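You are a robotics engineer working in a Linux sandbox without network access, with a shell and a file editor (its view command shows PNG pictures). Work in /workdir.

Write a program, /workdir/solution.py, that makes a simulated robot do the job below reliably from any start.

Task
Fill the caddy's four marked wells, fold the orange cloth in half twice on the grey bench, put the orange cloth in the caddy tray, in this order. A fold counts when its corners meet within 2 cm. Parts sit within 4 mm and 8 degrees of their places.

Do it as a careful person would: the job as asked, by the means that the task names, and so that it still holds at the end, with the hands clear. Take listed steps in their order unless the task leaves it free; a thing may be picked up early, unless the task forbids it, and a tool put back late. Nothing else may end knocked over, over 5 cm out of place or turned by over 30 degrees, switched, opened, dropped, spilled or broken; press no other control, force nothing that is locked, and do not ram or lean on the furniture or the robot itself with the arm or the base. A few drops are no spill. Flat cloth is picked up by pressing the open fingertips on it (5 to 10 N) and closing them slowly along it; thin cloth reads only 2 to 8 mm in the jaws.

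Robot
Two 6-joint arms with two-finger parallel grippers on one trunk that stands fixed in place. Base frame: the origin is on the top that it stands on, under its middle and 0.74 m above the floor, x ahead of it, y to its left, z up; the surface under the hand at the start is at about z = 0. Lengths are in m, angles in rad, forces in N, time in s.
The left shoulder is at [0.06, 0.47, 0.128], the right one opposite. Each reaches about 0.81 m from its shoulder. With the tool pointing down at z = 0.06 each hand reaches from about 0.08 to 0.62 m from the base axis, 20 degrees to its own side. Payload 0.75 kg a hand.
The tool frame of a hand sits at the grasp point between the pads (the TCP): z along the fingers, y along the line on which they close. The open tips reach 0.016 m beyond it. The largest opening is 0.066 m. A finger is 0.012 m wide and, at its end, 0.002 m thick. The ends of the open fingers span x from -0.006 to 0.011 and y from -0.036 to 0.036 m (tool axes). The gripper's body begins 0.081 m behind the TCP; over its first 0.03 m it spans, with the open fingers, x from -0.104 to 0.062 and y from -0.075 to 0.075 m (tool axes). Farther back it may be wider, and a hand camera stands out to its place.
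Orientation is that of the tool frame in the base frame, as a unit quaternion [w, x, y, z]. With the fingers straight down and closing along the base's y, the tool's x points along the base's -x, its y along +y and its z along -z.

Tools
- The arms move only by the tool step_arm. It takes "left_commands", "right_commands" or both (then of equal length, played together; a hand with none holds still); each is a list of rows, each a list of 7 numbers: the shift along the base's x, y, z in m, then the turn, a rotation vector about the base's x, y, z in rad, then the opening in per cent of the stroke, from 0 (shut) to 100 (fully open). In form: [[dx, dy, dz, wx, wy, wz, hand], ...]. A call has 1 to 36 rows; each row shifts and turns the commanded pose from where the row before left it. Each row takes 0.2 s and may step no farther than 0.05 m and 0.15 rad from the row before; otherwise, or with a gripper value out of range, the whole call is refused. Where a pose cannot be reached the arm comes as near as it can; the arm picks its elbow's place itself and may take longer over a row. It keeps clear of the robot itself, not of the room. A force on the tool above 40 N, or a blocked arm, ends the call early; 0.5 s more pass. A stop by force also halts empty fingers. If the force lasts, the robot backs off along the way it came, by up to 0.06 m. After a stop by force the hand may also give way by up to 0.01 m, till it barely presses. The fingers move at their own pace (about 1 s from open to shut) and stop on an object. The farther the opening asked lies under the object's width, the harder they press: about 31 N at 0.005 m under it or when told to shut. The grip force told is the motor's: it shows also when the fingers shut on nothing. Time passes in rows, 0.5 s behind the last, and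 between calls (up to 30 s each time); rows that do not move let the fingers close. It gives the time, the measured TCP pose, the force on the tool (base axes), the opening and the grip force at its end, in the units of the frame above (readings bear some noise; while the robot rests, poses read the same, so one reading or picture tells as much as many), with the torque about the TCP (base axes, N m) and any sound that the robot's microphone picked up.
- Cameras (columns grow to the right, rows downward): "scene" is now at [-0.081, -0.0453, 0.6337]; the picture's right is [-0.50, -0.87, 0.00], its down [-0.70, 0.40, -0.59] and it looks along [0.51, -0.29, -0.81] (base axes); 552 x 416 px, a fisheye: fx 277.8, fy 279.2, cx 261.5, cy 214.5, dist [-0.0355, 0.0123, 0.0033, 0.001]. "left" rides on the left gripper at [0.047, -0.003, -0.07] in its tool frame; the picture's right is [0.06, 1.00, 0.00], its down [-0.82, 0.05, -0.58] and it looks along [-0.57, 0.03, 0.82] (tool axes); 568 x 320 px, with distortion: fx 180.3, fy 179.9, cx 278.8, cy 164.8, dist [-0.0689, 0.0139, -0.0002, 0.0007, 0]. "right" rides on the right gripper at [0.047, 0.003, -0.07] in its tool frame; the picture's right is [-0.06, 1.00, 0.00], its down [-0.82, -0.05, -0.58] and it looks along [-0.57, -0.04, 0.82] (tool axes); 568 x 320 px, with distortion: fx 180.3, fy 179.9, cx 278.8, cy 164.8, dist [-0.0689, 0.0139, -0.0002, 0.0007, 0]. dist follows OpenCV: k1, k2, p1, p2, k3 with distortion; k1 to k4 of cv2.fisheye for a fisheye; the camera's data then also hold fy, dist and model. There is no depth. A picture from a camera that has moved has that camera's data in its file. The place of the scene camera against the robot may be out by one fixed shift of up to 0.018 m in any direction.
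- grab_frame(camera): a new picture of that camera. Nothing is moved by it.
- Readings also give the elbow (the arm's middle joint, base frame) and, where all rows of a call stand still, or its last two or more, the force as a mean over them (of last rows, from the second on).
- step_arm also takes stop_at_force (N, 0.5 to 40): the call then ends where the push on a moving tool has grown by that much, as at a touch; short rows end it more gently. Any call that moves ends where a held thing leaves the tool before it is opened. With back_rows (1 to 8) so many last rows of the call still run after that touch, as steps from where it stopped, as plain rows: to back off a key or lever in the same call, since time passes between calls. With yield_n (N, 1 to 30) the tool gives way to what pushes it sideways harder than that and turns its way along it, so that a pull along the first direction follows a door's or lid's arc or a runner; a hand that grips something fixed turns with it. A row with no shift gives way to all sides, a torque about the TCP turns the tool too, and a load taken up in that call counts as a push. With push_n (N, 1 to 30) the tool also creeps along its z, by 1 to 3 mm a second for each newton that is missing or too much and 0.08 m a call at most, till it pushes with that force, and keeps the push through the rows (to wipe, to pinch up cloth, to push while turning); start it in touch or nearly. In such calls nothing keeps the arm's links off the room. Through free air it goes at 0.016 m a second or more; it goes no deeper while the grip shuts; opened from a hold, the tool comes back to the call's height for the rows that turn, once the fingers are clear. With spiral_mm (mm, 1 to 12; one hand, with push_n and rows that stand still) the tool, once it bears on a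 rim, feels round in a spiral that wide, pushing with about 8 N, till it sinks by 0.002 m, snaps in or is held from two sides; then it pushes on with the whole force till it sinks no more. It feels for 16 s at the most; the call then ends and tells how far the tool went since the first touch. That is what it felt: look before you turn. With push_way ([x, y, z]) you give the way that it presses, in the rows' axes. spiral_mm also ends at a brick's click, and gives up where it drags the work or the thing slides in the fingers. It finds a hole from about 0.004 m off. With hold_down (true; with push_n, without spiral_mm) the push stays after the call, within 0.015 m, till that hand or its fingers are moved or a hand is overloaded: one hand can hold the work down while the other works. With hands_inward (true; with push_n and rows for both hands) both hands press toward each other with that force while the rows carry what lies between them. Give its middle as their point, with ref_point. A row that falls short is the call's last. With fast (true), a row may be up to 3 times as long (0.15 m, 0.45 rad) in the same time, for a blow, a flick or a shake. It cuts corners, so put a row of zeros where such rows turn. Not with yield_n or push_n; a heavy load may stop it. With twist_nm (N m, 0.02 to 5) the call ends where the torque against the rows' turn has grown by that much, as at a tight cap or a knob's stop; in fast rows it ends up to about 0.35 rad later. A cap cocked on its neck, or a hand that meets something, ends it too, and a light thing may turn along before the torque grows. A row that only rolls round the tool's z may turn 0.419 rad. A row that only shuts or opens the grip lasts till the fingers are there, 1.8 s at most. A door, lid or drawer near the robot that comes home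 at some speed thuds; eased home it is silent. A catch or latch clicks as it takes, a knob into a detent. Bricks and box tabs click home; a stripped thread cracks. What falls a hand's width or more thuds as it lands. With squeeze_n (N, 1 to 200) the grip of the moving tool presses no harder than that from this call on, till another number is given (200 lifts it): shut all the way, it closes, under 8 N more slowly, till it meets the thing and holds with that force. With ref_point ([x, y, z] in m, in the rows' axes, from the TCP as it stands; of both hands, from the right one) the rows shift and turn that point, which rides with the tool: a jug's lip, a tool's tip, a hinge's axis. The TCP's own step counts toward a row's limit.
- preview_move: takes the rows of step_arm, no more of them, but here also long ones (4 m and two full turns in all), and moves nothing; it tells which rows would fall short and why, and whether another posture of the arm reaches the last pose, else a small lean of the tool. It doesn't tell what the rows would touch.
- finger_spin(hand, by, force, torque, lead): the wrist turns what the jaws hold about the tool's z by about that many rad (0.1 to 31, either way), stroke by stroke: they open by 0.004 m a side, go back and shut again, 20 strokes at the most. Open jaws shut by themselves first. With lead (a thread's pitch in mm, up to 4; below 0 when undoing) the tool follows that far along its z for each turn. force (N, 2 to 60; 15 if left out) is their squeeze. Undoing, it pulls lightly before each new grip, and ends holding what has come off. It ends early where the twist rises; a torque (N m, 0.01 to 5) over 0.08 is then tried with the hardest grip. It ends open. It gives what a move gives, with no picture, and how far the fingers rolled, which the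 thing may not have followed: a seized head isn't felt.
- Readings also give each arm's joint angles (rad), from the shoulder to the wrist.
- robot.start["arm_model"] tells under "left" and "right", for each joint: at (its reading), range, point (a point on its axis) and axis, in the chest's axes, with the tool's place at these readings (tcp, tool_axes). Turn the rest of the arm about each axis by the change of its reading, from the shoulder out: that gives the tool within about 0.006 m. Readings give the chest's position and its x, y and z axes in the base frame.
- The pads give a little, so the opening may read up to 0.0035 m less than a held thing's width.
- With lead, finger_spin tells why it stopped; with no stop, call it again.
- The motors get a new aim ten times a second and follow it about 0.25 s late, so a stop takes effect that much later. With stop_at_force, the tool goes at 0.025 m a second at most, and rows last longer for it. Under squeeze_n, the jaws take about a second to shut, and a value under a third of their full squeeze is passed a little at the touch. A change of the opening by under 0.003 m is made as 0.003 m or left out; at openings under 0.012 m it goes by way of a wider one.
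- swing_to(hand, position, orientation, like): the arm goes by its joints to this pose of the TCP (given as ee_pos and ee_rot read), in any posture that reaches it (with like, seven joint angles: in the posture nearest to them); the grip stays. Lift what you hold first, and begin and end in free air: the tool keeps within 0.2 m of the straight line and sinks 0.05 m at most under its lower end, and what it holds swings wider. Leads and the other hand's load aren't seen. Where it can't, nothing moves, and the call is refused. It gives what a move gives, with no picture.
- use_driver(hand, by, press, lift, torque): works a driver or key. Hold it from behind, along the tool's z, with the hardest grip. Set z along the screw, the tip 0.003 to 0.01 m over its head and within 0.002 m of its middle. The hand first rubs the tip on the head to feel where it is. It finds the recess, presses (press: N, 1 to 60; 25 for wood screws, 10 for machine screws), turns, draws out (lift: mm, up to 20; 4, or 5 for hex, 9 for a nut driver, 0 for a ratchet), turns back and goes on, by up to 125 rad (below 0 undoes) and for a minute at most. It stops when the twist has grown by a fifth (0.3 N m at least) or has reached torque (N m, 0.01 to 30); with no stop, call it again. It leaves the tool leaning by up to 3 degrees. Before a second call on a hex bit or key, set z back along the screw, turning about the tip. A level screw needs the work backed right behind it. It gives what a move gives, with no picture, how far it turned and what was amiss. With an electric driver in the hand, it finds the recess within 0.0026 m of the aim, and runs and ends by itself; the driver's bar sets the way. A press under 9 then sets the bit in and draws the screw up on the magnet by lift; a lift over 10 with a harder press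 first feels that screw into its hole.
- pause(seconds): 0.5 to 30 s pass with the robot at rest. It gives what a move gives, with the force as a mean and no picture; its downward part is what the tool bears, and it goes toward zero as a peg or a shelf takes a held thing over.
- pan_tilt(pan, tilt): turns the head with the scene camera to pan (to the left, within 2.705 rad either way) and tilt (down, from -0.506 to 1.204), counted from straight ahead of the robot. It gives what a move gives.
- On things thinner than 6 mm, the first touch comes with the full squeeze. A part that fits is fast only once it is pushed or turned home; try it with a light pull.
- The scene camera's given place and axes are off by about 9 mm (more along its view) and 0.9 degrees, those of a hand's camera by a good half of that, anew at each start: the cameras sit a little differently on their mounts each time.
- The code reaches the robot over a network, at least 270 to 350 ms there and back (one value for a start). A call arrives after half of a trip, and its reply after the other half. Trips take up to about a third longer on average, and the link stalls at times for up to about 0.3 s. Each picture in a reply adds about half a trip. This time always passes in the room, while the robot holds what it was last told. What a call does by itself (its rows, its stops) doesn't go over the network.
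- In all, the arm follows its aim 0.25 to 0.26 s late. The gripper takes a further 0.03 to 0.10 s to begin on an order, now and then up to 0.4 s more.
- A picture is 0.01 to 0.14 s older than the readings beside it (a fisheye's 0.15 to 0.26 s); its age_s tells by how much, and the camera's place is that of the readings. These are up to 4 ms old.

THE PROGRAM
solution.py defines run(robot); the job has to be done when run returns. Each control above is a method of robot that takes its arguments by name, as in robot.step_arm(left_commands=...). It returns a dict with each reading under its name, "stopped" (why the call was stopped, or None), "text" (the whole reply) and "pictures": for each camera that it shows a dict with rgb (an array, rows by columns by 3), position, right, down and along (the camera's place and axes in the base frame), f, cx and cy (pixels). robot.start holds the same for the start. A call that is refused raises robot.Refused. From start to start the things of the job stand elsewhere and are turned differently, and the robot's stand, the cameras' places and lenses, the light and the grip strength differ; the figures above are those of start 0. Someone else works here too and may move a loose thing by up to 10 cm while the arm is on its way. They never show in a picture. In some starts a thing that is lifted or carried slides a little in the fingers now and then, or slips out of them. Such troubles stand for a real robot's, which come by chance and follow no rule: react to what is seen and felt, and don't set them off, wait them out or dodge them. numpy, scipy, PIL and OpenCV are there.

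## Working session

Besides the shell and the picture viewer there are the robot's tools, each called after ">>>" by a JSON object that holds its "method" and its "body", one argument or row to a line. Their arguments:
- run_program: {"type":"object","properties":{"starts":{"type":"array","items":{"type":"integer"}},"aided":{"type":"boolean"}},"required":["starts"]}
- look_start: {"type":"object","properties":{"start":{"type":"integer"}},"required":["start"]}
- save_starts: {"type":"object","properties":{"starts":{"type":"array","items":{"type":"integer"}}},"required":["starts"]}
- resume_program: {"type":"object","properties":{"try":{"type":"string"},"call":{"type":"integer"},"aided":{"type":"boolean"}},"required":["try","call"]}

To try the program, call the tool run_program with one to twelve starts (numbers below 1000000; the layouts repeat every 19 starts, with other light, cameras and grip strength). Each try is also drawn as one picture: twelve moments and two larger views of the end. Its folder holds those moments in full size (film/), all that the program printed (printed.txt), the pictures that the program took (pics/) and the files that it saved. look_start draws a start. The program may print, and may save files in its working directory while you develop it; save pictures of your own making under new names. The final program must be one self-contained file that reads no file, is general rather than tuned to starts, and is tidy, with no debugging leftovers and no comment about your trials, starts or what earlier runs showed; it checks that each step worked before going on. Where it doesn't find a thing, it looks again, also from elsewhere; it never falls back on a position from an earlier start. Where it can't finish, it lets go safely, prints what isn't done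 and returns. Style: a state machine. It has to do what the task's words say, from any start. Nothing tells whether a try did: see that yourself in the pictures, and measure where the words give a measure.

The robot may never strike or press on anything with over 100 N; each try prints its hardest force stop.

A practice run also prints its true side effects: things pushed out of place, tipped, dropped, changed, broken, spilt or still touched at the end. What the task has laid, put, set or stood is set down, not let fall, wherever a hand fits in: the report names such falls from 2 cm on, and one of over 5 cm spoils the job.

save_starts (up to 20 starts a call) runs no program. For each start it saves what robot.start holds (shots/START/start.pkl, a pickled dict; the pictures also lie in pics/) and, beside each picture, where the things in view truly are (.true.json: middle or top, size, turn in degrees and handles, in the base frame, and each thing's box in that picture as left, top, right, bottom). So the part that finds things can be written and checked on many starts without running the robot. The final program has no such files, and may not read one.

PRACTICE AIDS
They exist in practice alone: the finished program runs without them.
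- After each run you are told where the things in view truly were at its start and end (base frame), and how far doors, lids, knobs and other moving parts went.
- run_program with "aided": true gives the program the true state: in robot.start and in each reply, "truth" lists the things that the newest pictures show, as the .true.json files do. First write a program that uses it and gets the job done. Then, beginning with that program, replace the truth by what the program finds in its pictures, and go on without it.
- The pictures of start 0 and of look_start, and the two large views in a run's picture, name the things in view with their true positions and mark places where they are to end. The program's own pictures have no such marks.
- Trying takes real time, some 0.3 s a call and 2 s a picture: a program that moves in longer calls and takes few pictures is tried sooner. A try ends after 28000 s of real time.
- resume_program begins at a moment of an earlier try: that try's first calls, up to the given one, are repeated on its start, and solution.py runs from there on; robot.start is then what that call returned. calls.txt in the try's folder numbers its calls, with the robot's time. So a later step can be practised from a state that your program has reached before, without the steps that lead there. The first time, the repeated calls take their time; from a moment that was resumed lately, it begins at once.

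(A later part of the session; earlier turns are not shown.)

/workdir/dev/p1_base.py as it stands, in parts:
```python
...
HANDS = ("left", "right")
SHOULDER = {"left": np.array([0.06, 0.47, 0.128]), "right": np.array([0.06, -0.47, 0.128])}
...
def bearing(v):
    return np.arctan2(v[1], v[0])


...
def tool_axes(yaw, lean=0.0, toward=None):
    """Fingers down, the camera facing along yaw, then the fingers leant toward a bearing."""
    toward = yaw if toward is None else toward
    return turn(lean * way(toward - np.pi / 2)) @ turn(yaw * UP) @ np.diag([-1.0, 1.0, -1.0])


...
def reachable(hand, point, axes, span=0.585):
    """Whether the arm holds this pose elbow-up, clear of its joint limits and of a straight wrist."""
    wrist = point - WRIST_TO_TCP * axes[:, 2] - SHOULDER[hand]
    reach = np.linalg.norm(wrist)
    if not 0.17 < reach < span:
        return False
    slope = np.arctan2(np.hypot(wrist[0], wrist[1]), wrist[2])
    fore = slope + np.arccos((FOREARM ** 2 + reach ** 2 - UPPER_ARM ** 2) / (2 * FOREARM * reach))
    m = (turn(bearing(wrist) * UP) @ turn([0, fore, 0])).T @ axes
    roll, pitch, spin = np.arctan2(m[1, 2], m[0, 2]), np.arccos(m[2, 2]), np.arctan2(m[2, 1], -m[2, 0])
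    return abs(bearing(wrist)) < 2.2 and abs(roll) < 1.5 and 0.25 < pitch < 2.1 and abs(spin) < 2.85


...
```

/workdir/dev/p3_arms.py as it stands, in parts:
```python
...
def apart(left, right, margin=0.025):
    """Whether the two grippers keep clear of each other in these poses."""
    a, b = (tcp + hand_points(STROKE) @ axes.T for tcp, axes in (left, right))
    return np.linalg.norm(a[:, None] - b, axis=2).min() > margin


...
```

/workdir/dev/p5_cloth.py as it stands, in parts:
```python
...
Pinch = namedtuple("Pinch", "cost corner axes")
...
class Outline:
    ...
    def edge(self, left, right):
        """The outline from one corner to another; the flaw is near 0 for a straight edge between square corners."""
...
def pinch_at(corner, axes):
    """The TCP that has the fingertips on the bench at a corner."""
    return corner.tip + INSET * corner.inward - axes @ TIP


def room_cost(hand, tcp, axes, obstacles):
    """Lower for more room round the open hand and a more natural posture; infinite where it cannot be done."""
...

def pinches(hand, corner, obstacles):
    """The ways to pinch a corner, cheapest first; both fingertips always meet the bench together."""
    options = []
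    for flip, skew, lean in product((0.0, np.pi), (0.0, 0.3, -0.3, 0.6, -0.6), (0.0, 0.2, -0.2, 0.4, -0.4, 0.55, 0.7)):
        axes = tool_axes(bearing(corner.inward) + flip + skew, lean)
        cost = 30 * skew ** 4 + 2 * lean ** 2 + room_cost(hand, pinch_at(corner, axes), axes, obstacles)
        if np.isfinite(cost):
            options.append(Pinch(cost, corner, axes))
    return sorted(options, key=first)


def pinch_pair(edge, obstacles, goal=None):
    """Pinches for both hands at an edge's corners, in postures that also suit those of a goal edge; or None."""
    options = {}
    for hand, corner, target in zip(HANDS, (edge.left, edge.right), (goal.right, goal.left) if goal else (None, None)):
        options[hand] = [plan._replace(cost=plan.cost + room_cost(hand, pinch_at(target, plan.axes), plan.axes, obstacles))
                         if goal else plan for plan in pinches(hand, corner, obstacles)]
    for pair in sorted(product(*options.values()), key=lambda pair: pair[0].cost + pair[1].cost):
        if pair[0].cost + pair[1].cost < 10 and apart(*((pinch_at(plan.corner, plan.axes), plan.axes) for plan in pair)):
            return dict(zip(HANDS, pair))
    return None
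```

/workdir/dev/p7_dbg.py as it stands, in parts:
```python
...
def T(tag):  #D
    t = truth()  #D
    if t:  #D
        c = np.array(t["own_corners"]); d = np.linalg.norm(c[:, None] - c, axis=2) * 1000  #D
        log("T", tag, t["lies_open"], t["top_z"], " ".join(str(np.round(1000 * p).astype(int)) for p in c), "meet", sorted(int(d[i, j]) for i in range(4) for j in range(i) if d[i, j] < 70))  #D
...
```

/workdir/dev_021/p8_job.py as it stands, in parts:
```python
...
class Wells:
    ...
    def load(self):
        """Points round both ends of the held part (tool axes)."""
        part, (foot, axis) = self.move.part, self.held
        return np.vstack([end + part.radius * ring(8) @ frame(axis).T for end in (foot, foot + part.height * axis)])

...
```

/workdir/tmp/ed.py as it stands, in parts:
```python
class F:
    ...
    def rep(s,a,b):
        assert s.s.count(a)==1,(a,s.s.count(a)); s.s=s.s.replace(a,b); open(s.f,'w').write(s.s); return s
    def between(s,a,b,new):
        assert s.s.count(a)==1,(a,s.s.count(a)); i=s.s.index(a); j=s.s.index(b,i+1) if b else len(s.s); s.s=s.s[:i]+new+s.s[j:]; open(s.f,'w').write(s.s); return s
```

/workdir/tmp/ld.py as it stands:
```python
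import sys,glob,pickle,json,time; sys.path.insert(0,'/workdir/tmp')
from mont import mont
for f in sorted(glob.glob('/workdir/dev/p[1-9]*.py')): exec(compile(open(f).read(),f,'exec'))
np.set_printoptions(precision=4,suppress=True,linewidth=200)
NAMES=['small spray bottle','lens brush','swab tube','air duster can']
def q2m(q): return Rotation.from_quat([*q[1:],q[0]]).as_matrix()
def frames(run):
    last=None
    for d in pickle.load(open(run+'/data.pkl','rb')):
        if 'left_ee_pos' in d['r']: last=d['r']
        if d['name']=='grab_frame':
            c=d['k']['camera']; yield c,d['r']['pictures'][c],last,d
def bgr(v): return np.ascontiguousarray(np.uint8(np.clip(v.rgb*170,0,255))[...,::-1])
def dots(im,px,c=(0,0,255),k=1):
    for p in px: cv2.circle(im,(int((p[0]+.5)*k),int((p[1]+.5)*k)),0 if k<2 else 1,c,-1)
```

```bash
cd /workdir; for r in 023 024 025; do echo $r $(ls runs/${r}_start5/w*.jpg | sed 's/.*\///'); done; cat dev/x_rel.py | sed -n 1,56p | cut -c1-220; grep -h "^#[0-9]* R" runs/024_start5/log.txt runs/025_start5/log.txt | cut -c1-200
```

```text
023 w0030.jpg w0031.jpg w0034.jpg w0035.jpg w0072.jpg w0073.jpg w0076.jpg w0077.jpg w0094.jpg w0097.jpg w0100.jpg w0103.jpg w0106.jpg
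024 w0017.jpg w0018.jpg w0022.jpg w0023.jpg w0027.jpg w0028.jpg
025 w0016.jpg w0017.jpg w0019.jpg w0020.jpg w0024.jpg w0025.jpg w0029.jpg w0030.jpg
def own(): return np.array(truth()["own_corners"])
class X(Job):
    def trial(self):
        arms = self.arms; arms.head(0.25, 1.05); arms.look("scene")
        c = own(); mid = level(c.mean(0))
        i = min(range(4), key=lambda i: (c[i] + c[(i + 1) % 4])[0]); j = (i + 1) % 4
        near = dict(zip(HANDS, sorted((i, j), key=lambda k: -c[k][1]))); far = {h: (near[other_hand(h)] + 2) % 4 for h in HANDS}
        s = unit(level(c[near["left"]] - c[near["right"]])); f = np.cross(s, UP); F = bearing(f)
        sign = dict(left=1, right=-1); plans = {}
        for h in HANDS:
            yaw = F - sign[h] * (np.pi / 4 if V[h]["pinch"] == "diag" else np.pi / 2)
            plans[h] = Pinch(0, Corner(1, level(c[near[h]]), unit(f - sign[h] * s)), tool_axes(yaw, 0.15))
        plans = self.sight(plans)
        spots, jaws = {}, {}
        for h in HANDS:
            v, tip = V[h], plans[h].corner.tip
            jaws[h] = JAWS if v["pinch"] == "diag" else v["jaws"]
            spots[h] = tip + (v["inset"] * plans[h].corner.inward if v["pinch"] == "diag" else (v["g"] - jaws[h] / 2) * f - sign[h] * v.get("lat", 0.012) * s)
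        goals = {h: spots[h] - plans[h].axes @ TIP + 0.007 * UP for h in HANDS}
        arms.opening.update(jaws)
        arms.move({h: [(goals[h], plans[h].axes)] for h in HANDS}, 0.01, 1.0)
        arms.settle(goals, np.zeros(3), np.array([0.003, 0.003, 0.006]))
        arms.touch(HANDS, 7)
        rows = {}
        for h in HANDS:
            ramp = np.r_[np.linspace(jaws[h], 0.012, 8), 0.0, 0.0]
            rows[h] = [np.r_[(V[h]["pinch"] != "diag") * f * (a - b) / 2, 0, 0, 0, b] for a, b in zip(ramp, ramp[1:])]
        arms.opening.update(left=0.0, right=0.0)
        try: arms.play(rows, push_n=7, push_way=[0, 0, -1])
        except Setback:
            try: arms.press({h: (0.0,) for h in HANDS}, 7)
            except Setback: pass
        for h in HANDS: arms.aim[h] = (arms.pose[h][0] - 0.008 * UP, arms.aim[h][1])
        T("closed"); [snap(arms.look(h), "w") for h in HANDS]; start = {h: level(arms.point(h, TIP)) for h in HANDS}
        arms.shift({h: 0.04 * UP + 0.01 * f for h in HANDS}, 0.015); T("lifted")
        for h in HANDS: log("PINCH", h, arms.gap(h), arms.squeeze(h)); snap(arms.look(h), "w")
        paths, ends = {}, {}
        for h in HANDS:
            v = V[h]; held = (start[h] - plans[h].corner.tip) * [1, 1, 0]
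            ends[h] = level(c[far[h]] + plans[h].corner.tip - c[near[h]]) + (held @ s) * s - (held @ f - v["over"]) * f
            axes = turn(v["roll"] * s) @ tool_axes(F - sign[h] * np.radians(v["yaw"]), v.get("lean", 0.15))
            twist = turn_between(plans[h].axes, axes)
            st = [(start[h] + share * (ends[h] - start[h]) + max(height, v["z"]) * UP, turn(min(1, 1.4 * share) * twist) @ plans[h].axes) for share, height in ARC[:-1] + ((1.0, v["z"]),)]
            paths[h] = [(p - a @ TIP, a) for p, a in st]
        arms.move(paths, 0.02, 1.0)
        arms.settle({h: ends[h] + V[h]["z"] * UP for h in HANDS}, TIP, np.array([0.003, 0.003, 0.004]), 2)
        def rep(tag):
            d = own()
            log("R", tag, *[f"{h} {np.round(1000 * np.array([(d[near[h]] - d[far[h]]) @ f, sign[h] * (d[near[h]] - d[far[h]]) @ s, d[near[h]][2]])).astype(int)} low moved {np.round(1000 * (d[far[h]] - c[far[h]]) @ f)}" f
        rep("down")
        for h in HANDS: snap(arms.look(h), "w")
        arms.grip({h: 0.03 for h in HANDS}, 3); rep("open")
        arms.shift({h: 0.03 * UP + 0.02 * f for h in HANDS}, 0.02); arms.shift({h: 0.05 * UP + 0.03 * f for h in HANDS}, 0.03); rep("FREE")
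        for h in HANDS: snap(arms.look(h), "w")
def run(robot):
    X(Spy(robot)).trial()
#21 R down left [-13   8  27] low moved 0.0 right [ -7 -15  17] low moved -9.0 0.03
#24 R open left [-17  -1  37] low moved 3.0 right [  6 -10  14] low moved -9.0 0.037
#26 R FREE left [ 6  1 35] low moved 2.0 right [  6 -10  14] low moved -9.0 0.035
#23 R down left [-19   9  22] low moved 1.0 right [-24  -3   7] low moved 2.0 0.022
#26 R open left [-24   3  22] low moved 8.0 right [-37   1  11] low moved 5.0 0.022
#28 R FREE left [-28   1  23] low moved 10.0 right [-39   0  10] low moved 10.0 0.023
```

```bash
cd /workdir; python - <<'E'
import cv2, numpy as np
fs=["023_start5/w0030","023_start5/w0031","023_start5/w0034","023_start5/w0035","024_start5/w0022","024_start5/w0023","024_start5/w0027","024_start5/w0028","025_start5/w0024","025_start5/w0025","025_start5/w0029","025_start5/w0030"]
ims=[]
for f in fs:
    im=cv2.imread(f"runs/{f}.jpg")[20:300,144:424]
    im=cv2.resize(im,None,fx=1.5,fy=1.5,interpolation=cv2.INTER_CUBIC); cv2.putText(im,f[:3]+f[-5:],(2,14),0,0.5,(0,255,255),1); ims.append(im)
cv2.imwrite("tmp/a.png",np.vstack([np.hstack(ims[i:i+4]) for i in (0,4,8)]))
E
which gcc cc g++ clang tcc; python -c "import numba" ; pip list 2>/dev/null | head -30
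```

```text
which: no gcc in (/usr/local/sbin:/usr/local/bin:/usr/sbin:/usr/bin:/sbin:/bin)
which: no cc in (/usr/local/sbin:/usr/local/bin:/usr/sbin:/usr/bin:/sbin:/bin)
which: no g++ in (/usr/local/sbin:/usr/local/bin:/usr/sbin:/usr/bin:/sbin:/bin)
which: no clang in (/usr/local/sbin:/usr/local/bin:/usr/sbin:/usr/bin:/sbin:/bin)
which: no tcc in (/usr/local/sbin:/usr/local/bin:/usr/sbin:/usr/bin:/sbin:/bin)
Traceback (most recent call last):
  File "<string>", line 1, in <module>
    import numba
ModuleNotFoundError: No module named 'numba'
```

View /workdir/tmp/a.png

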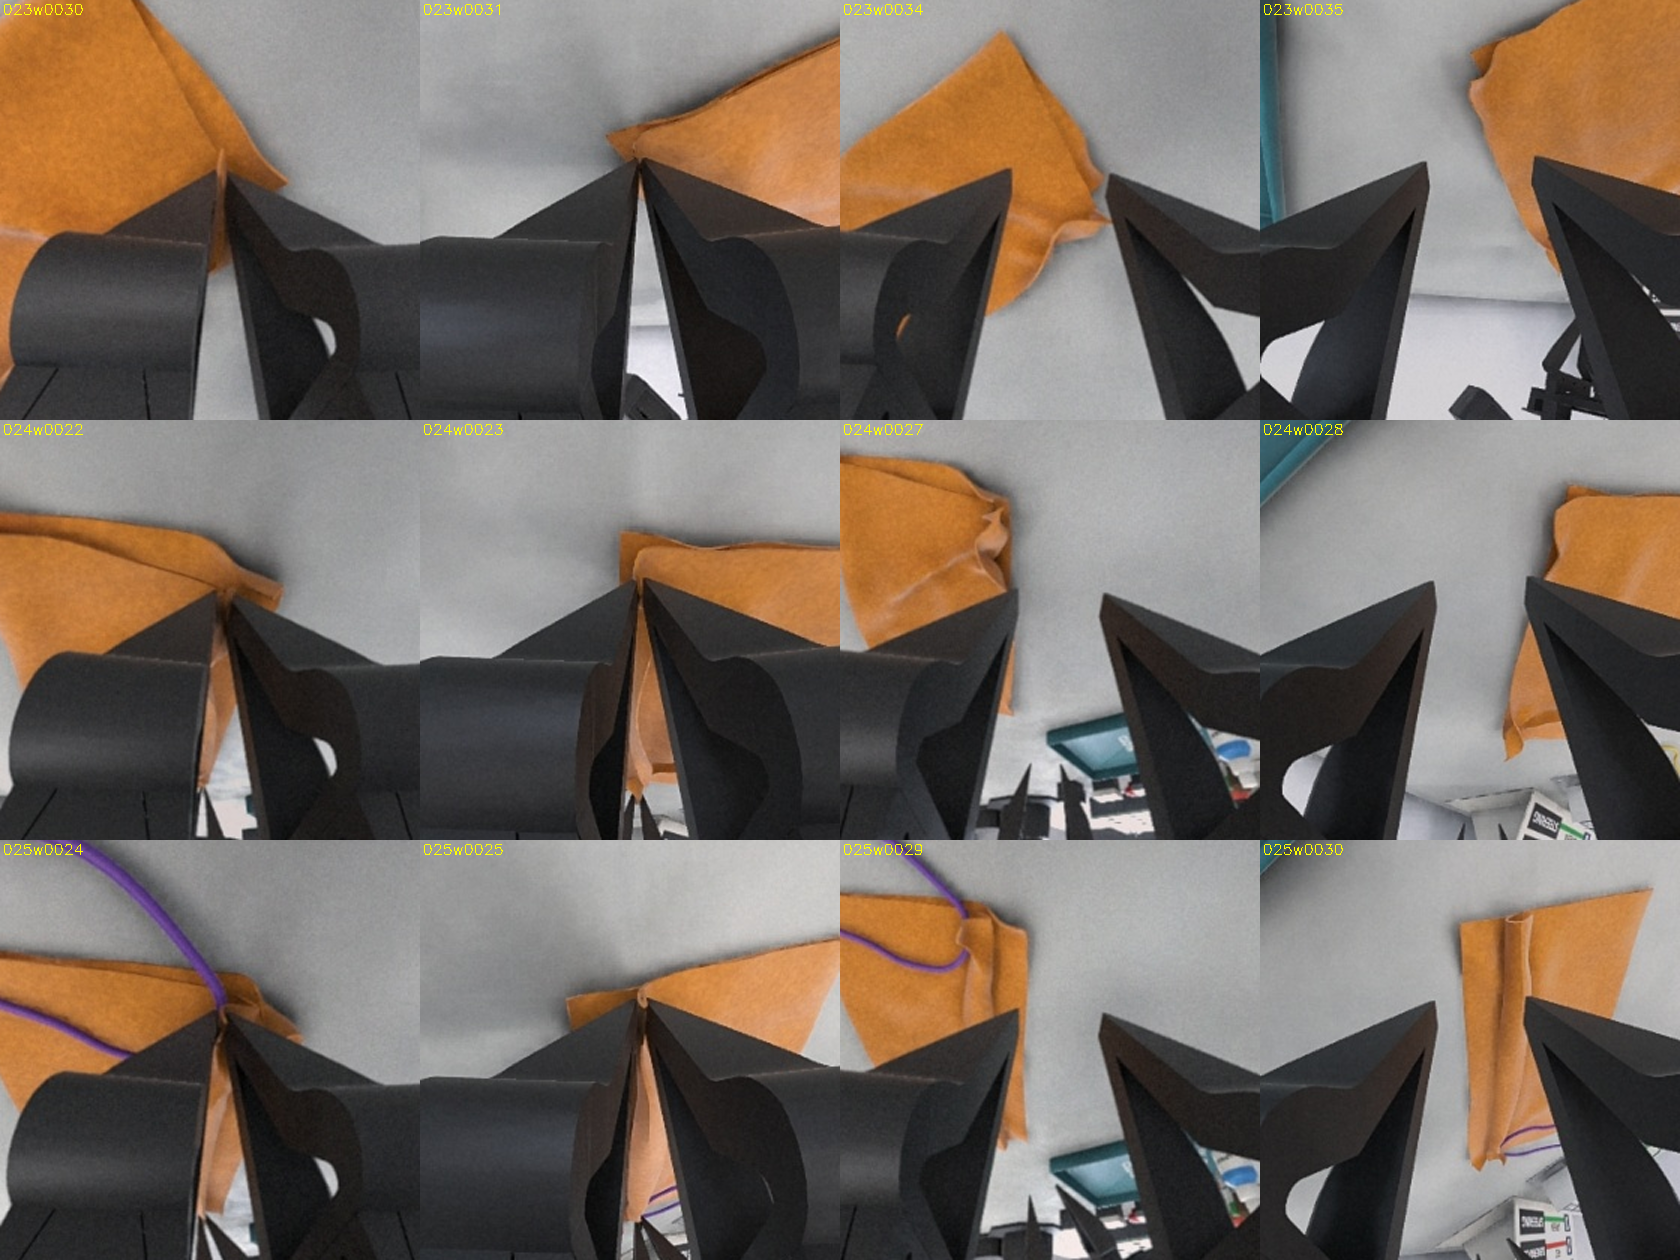

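```bash
cd /workdir; python - <<'E'
import json,glob,numpy as np
for s in range(19):
    fs=glob.glob(f"shots/{s}/**/*.true.json",recursive=True); T={}
    for f in fs:
        d=json.load(open(f)); d=d if isinstance(d,list) else d.get("things",d)
        for t in d: T[t["name"]]=t
    c=T.get("teal caddy"); tr=T.get("caddy tray")
    if c and tr:
        v=np.array(c["centre"][:2])-tr["top"][:2]
        print(s,"tray",np.round(tr["top"][:2],2),"block toward",round(np.degrees(np.arctan2(v[1],v[0]))), end=" | ")
E
```

```text
0 tray [ 0.39 -0.28] block toward -170 | 1 tray [ 0.3  -0.21] block toward 0 | 2 tray [ 0.32 -0.21] block toward -2 | 3 tray [ 0.54 -0.17] block toward -163 | 4 tray [ 0.42 -0.16] block toward -4 | 5 tray [ 0.42 -0.2 ] block toward -2 | 6 tray [ 0.32 -0.2 ] block toward 4 | 7 tray [ 0.56 -0.15] block toward 174 | 8 tray [ 0.37 -0.2 ] block toward -6 | 9 tray [ 0.3  -0.19] block toward 2 | 10 tray [ 0.46 -0.16] block toward 167 | 11 tray [ 0.26 -0.2 ] block toward 8 | 12 tray [ 0.3  -0.15] block toward 2 | 13 tray [ 0.3 -0.2] block toward 10 | 14 tray [ 0.27 -0.15] block toward 0 | 15 tray [ 0.37 -0.28] block toward 13 | 16 tray [ 0.29 -0.18] block toward 4 | 17 tray [ 0.28 -0.15] block toward 10 | 18 tray [ 0.39 -0.31] block toward 6 | 
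```

```bash
cd /workdir; cp -r dev dev_026; cat tmp/ed.py; python - <<'E'
exec(open('/workdir/tmp/ed.py').read())
f=F('p1')
f.rep('''    if not 0.17 < reach < span:
        return False
''','''    past_pole = np.clip(-SHOULDER[hand][:2] @ wrist[:2] / (wrist[:2] @ wrist[:2]), 0, 1) * wrist + SHOULDER[hand]
    if not 0.17 < reach < span or np.linalg.norm(past_pole[:2]) < 0.11:
        return False
''')
f=F('p5')
f.between('def pinches(', 'def pinch_pair', '''def pinches(hand, corner, obstacles):
    """The ways to pinch a corner, cheapest first: the camera over its tip, and both fingertips on the bench."""
    options = []
    for skew, lean in product((0.0, 0.2, -0.2, 0.4, -0.4), (0.0, 0.15, 0.3, 0.45, 0.6)):
        axes = tool_axes(bearing(corner.inward) + skew, lean)
        cost = 60 * skew ** 4 + 3 * lean ** 2 + room_cost(hand, pinch_at(corner, axes), axes, obstacles)
        if np.isfinite(cost):
            options.append(Pinch(cost, corner, axes))
    return sorted(options, key=first)


''')
s=open('dev/p5_cloth.py').read()
s=s[:s.index('def pinch_pair')]+'''def pinch_pair(edge, obstacles):
    """Pinches for both hands at an edge's corners, or None."""
    options = pinches("left", edge.left, obstacles), pinches("right", edge.right, obstacles)
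    for pair in sorted(product(*options), key=lambda pair: pair[0].cost + pair[1].cost):
        if pair[0].cost + pair[1].cost < 6 and apart(*((pinch_at(plan.corner, plan.axes), plan.axes) for plan in pair)):
            return dict(zip(HANDS, pair))
    return None
'''
open('dev/p5_cloth.py','w').write(s)
E
tail -30 dev/p5_cloth.py; cat tmp/ds.py
```

```text
class F:
    def __init__(s,n): s.f='/workdir/dev/'+[x for x in __import__('os').listdir('/workdir/dev') if x.startswith(n) and x.endswith('.py')][0]; s.s=open(s.f).read()
    def rep(s,a,b):
        assert s.s.count(a)==1,(a,s.s.count(a)); s.s=s.s.replace(a,b); open(s.f,'w').write(s.s); return s
    def between(s,a,b,new):
        assert s.s.count(a)==1,(a,s.s.count(a)); i=s.s.index(a); j=s.s.index(b,i+1) if b else len(s.s); s.s=s.s[:i]+new+s.s[j:]; open(s.f,'w').write(s.s); return s
    return corner.tip + INSET * corner.inward - axes @ TIP


def room_cost(hand, tcp, axes, obstacles):
    """Lower for more room round the open hand and a more natural posture; infinite where it cannot be done."""
    if not (reachable(hand, tcp, axes, 0.58) and reachable(hand, tcp + 0.03 * UP, axes)):
        return np.inf
    near = np.vstack([obstacles[np.linalg.norm(obstacles[:, :2] - tcp[:2], axis=1) < 0.22], POLE])
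    room = clearance(tcp + hand_points(STROKE) @ axes.T, near)
    return 0.3 * spin_of(hand, (tcp, axes)) ** 2 + max(0.0, 0.02 - room) ** 2 / 1e-4 if room > 0.003 else np.inf


def pinches(hand, corner, obstacles):
    """The ways to pinch a corner, cheapest first: the camera over its tip, and both fingertips on the bench."""
    options = []
    for skew, lean in product((0.0, 0.2, -0.2, 0.4, -0.4), (0.0, 0.15, 0.3, 0.45, 0.6)):
        axes = tool_axes(bearing(corner.inward) + skew, lean)
        cost = 60 * skew ** 4 + 3 * lean ** 2 + room_cost(hand, pinch_at(corner, axes), axes, obstacles)
        if np.isfinite(cost):
            options.append(Pinch(cost, corner, axes))
    return sorted(options, key=first)


def pinch_pair(edge, obstacles):
    """Pinches for both hands at an edge's corners, or None."""
    options = pinches("left", edge.left, obstacles), pinches("right", edge.right, obstacles)
    for pair in sorted(product(*options), key=lambda pair: pair[0].cost + pair[1].cost):
        if pair[0].cost + pair[1].cost < 6 and apart(*((pinch_at(plan.corner, plan.axes), plan.axes) for plan in pair)):
            return dict(zip(HANDS, pair))
    return None
# dataset of pictures (k-th grab_frame <-> k-th saved picture) with truth
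exec(open('/workdir/tmp/ld.py').read())
import os,re
from PIL import Image
def load(run):
    f=open(run+'/data.pkl','rb');L=[]
    while True:
        try:L.append(pickle.load(f))
        except EOFError:break
    return L
def shots(run, letter='s'):
    """yields n, camera, shot, truth, last readings for the debug pictures of that letter"""
    L=load(run); ns={int(x[-8:-4]) for x in glob.glob(run+f'/{letter}0*.jpg')}
    pics=sorted([p for p in glob.glob(run+'/pics/*.json') if 'true' not in p],key=lambda p:int(os.path.basename(p).split('_')[0]))
    js=[(p,json.load(open(p))) for p in pics if not os.path.basename(p).startswith('000')]
    k=0;last=None
    for d in L:
        if 'left_ee_pos' in d['r']: last=d['r']
        if d['name']=='grab_frame':
            c=d['k']['camera']; p=d['r']['pictures'][c]
            while k<len(js) and not(js[k][0].endswith(c+'.json') and np.allclose(js[k][1]['position'],p['position'],atol=2e-4)): k+=1
            if k>=len(js): return
            if d['n'] in ns: yield d['n'],c,dict(p,rgb=np.array(Image.open(js[k][0][:-4]+'png').convert('RGB'))),d['r'].get('truth'),last
            k+=1
def cloth(t): return next((x for x in t or [] if x['name']=='orange cloth'),None)
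```

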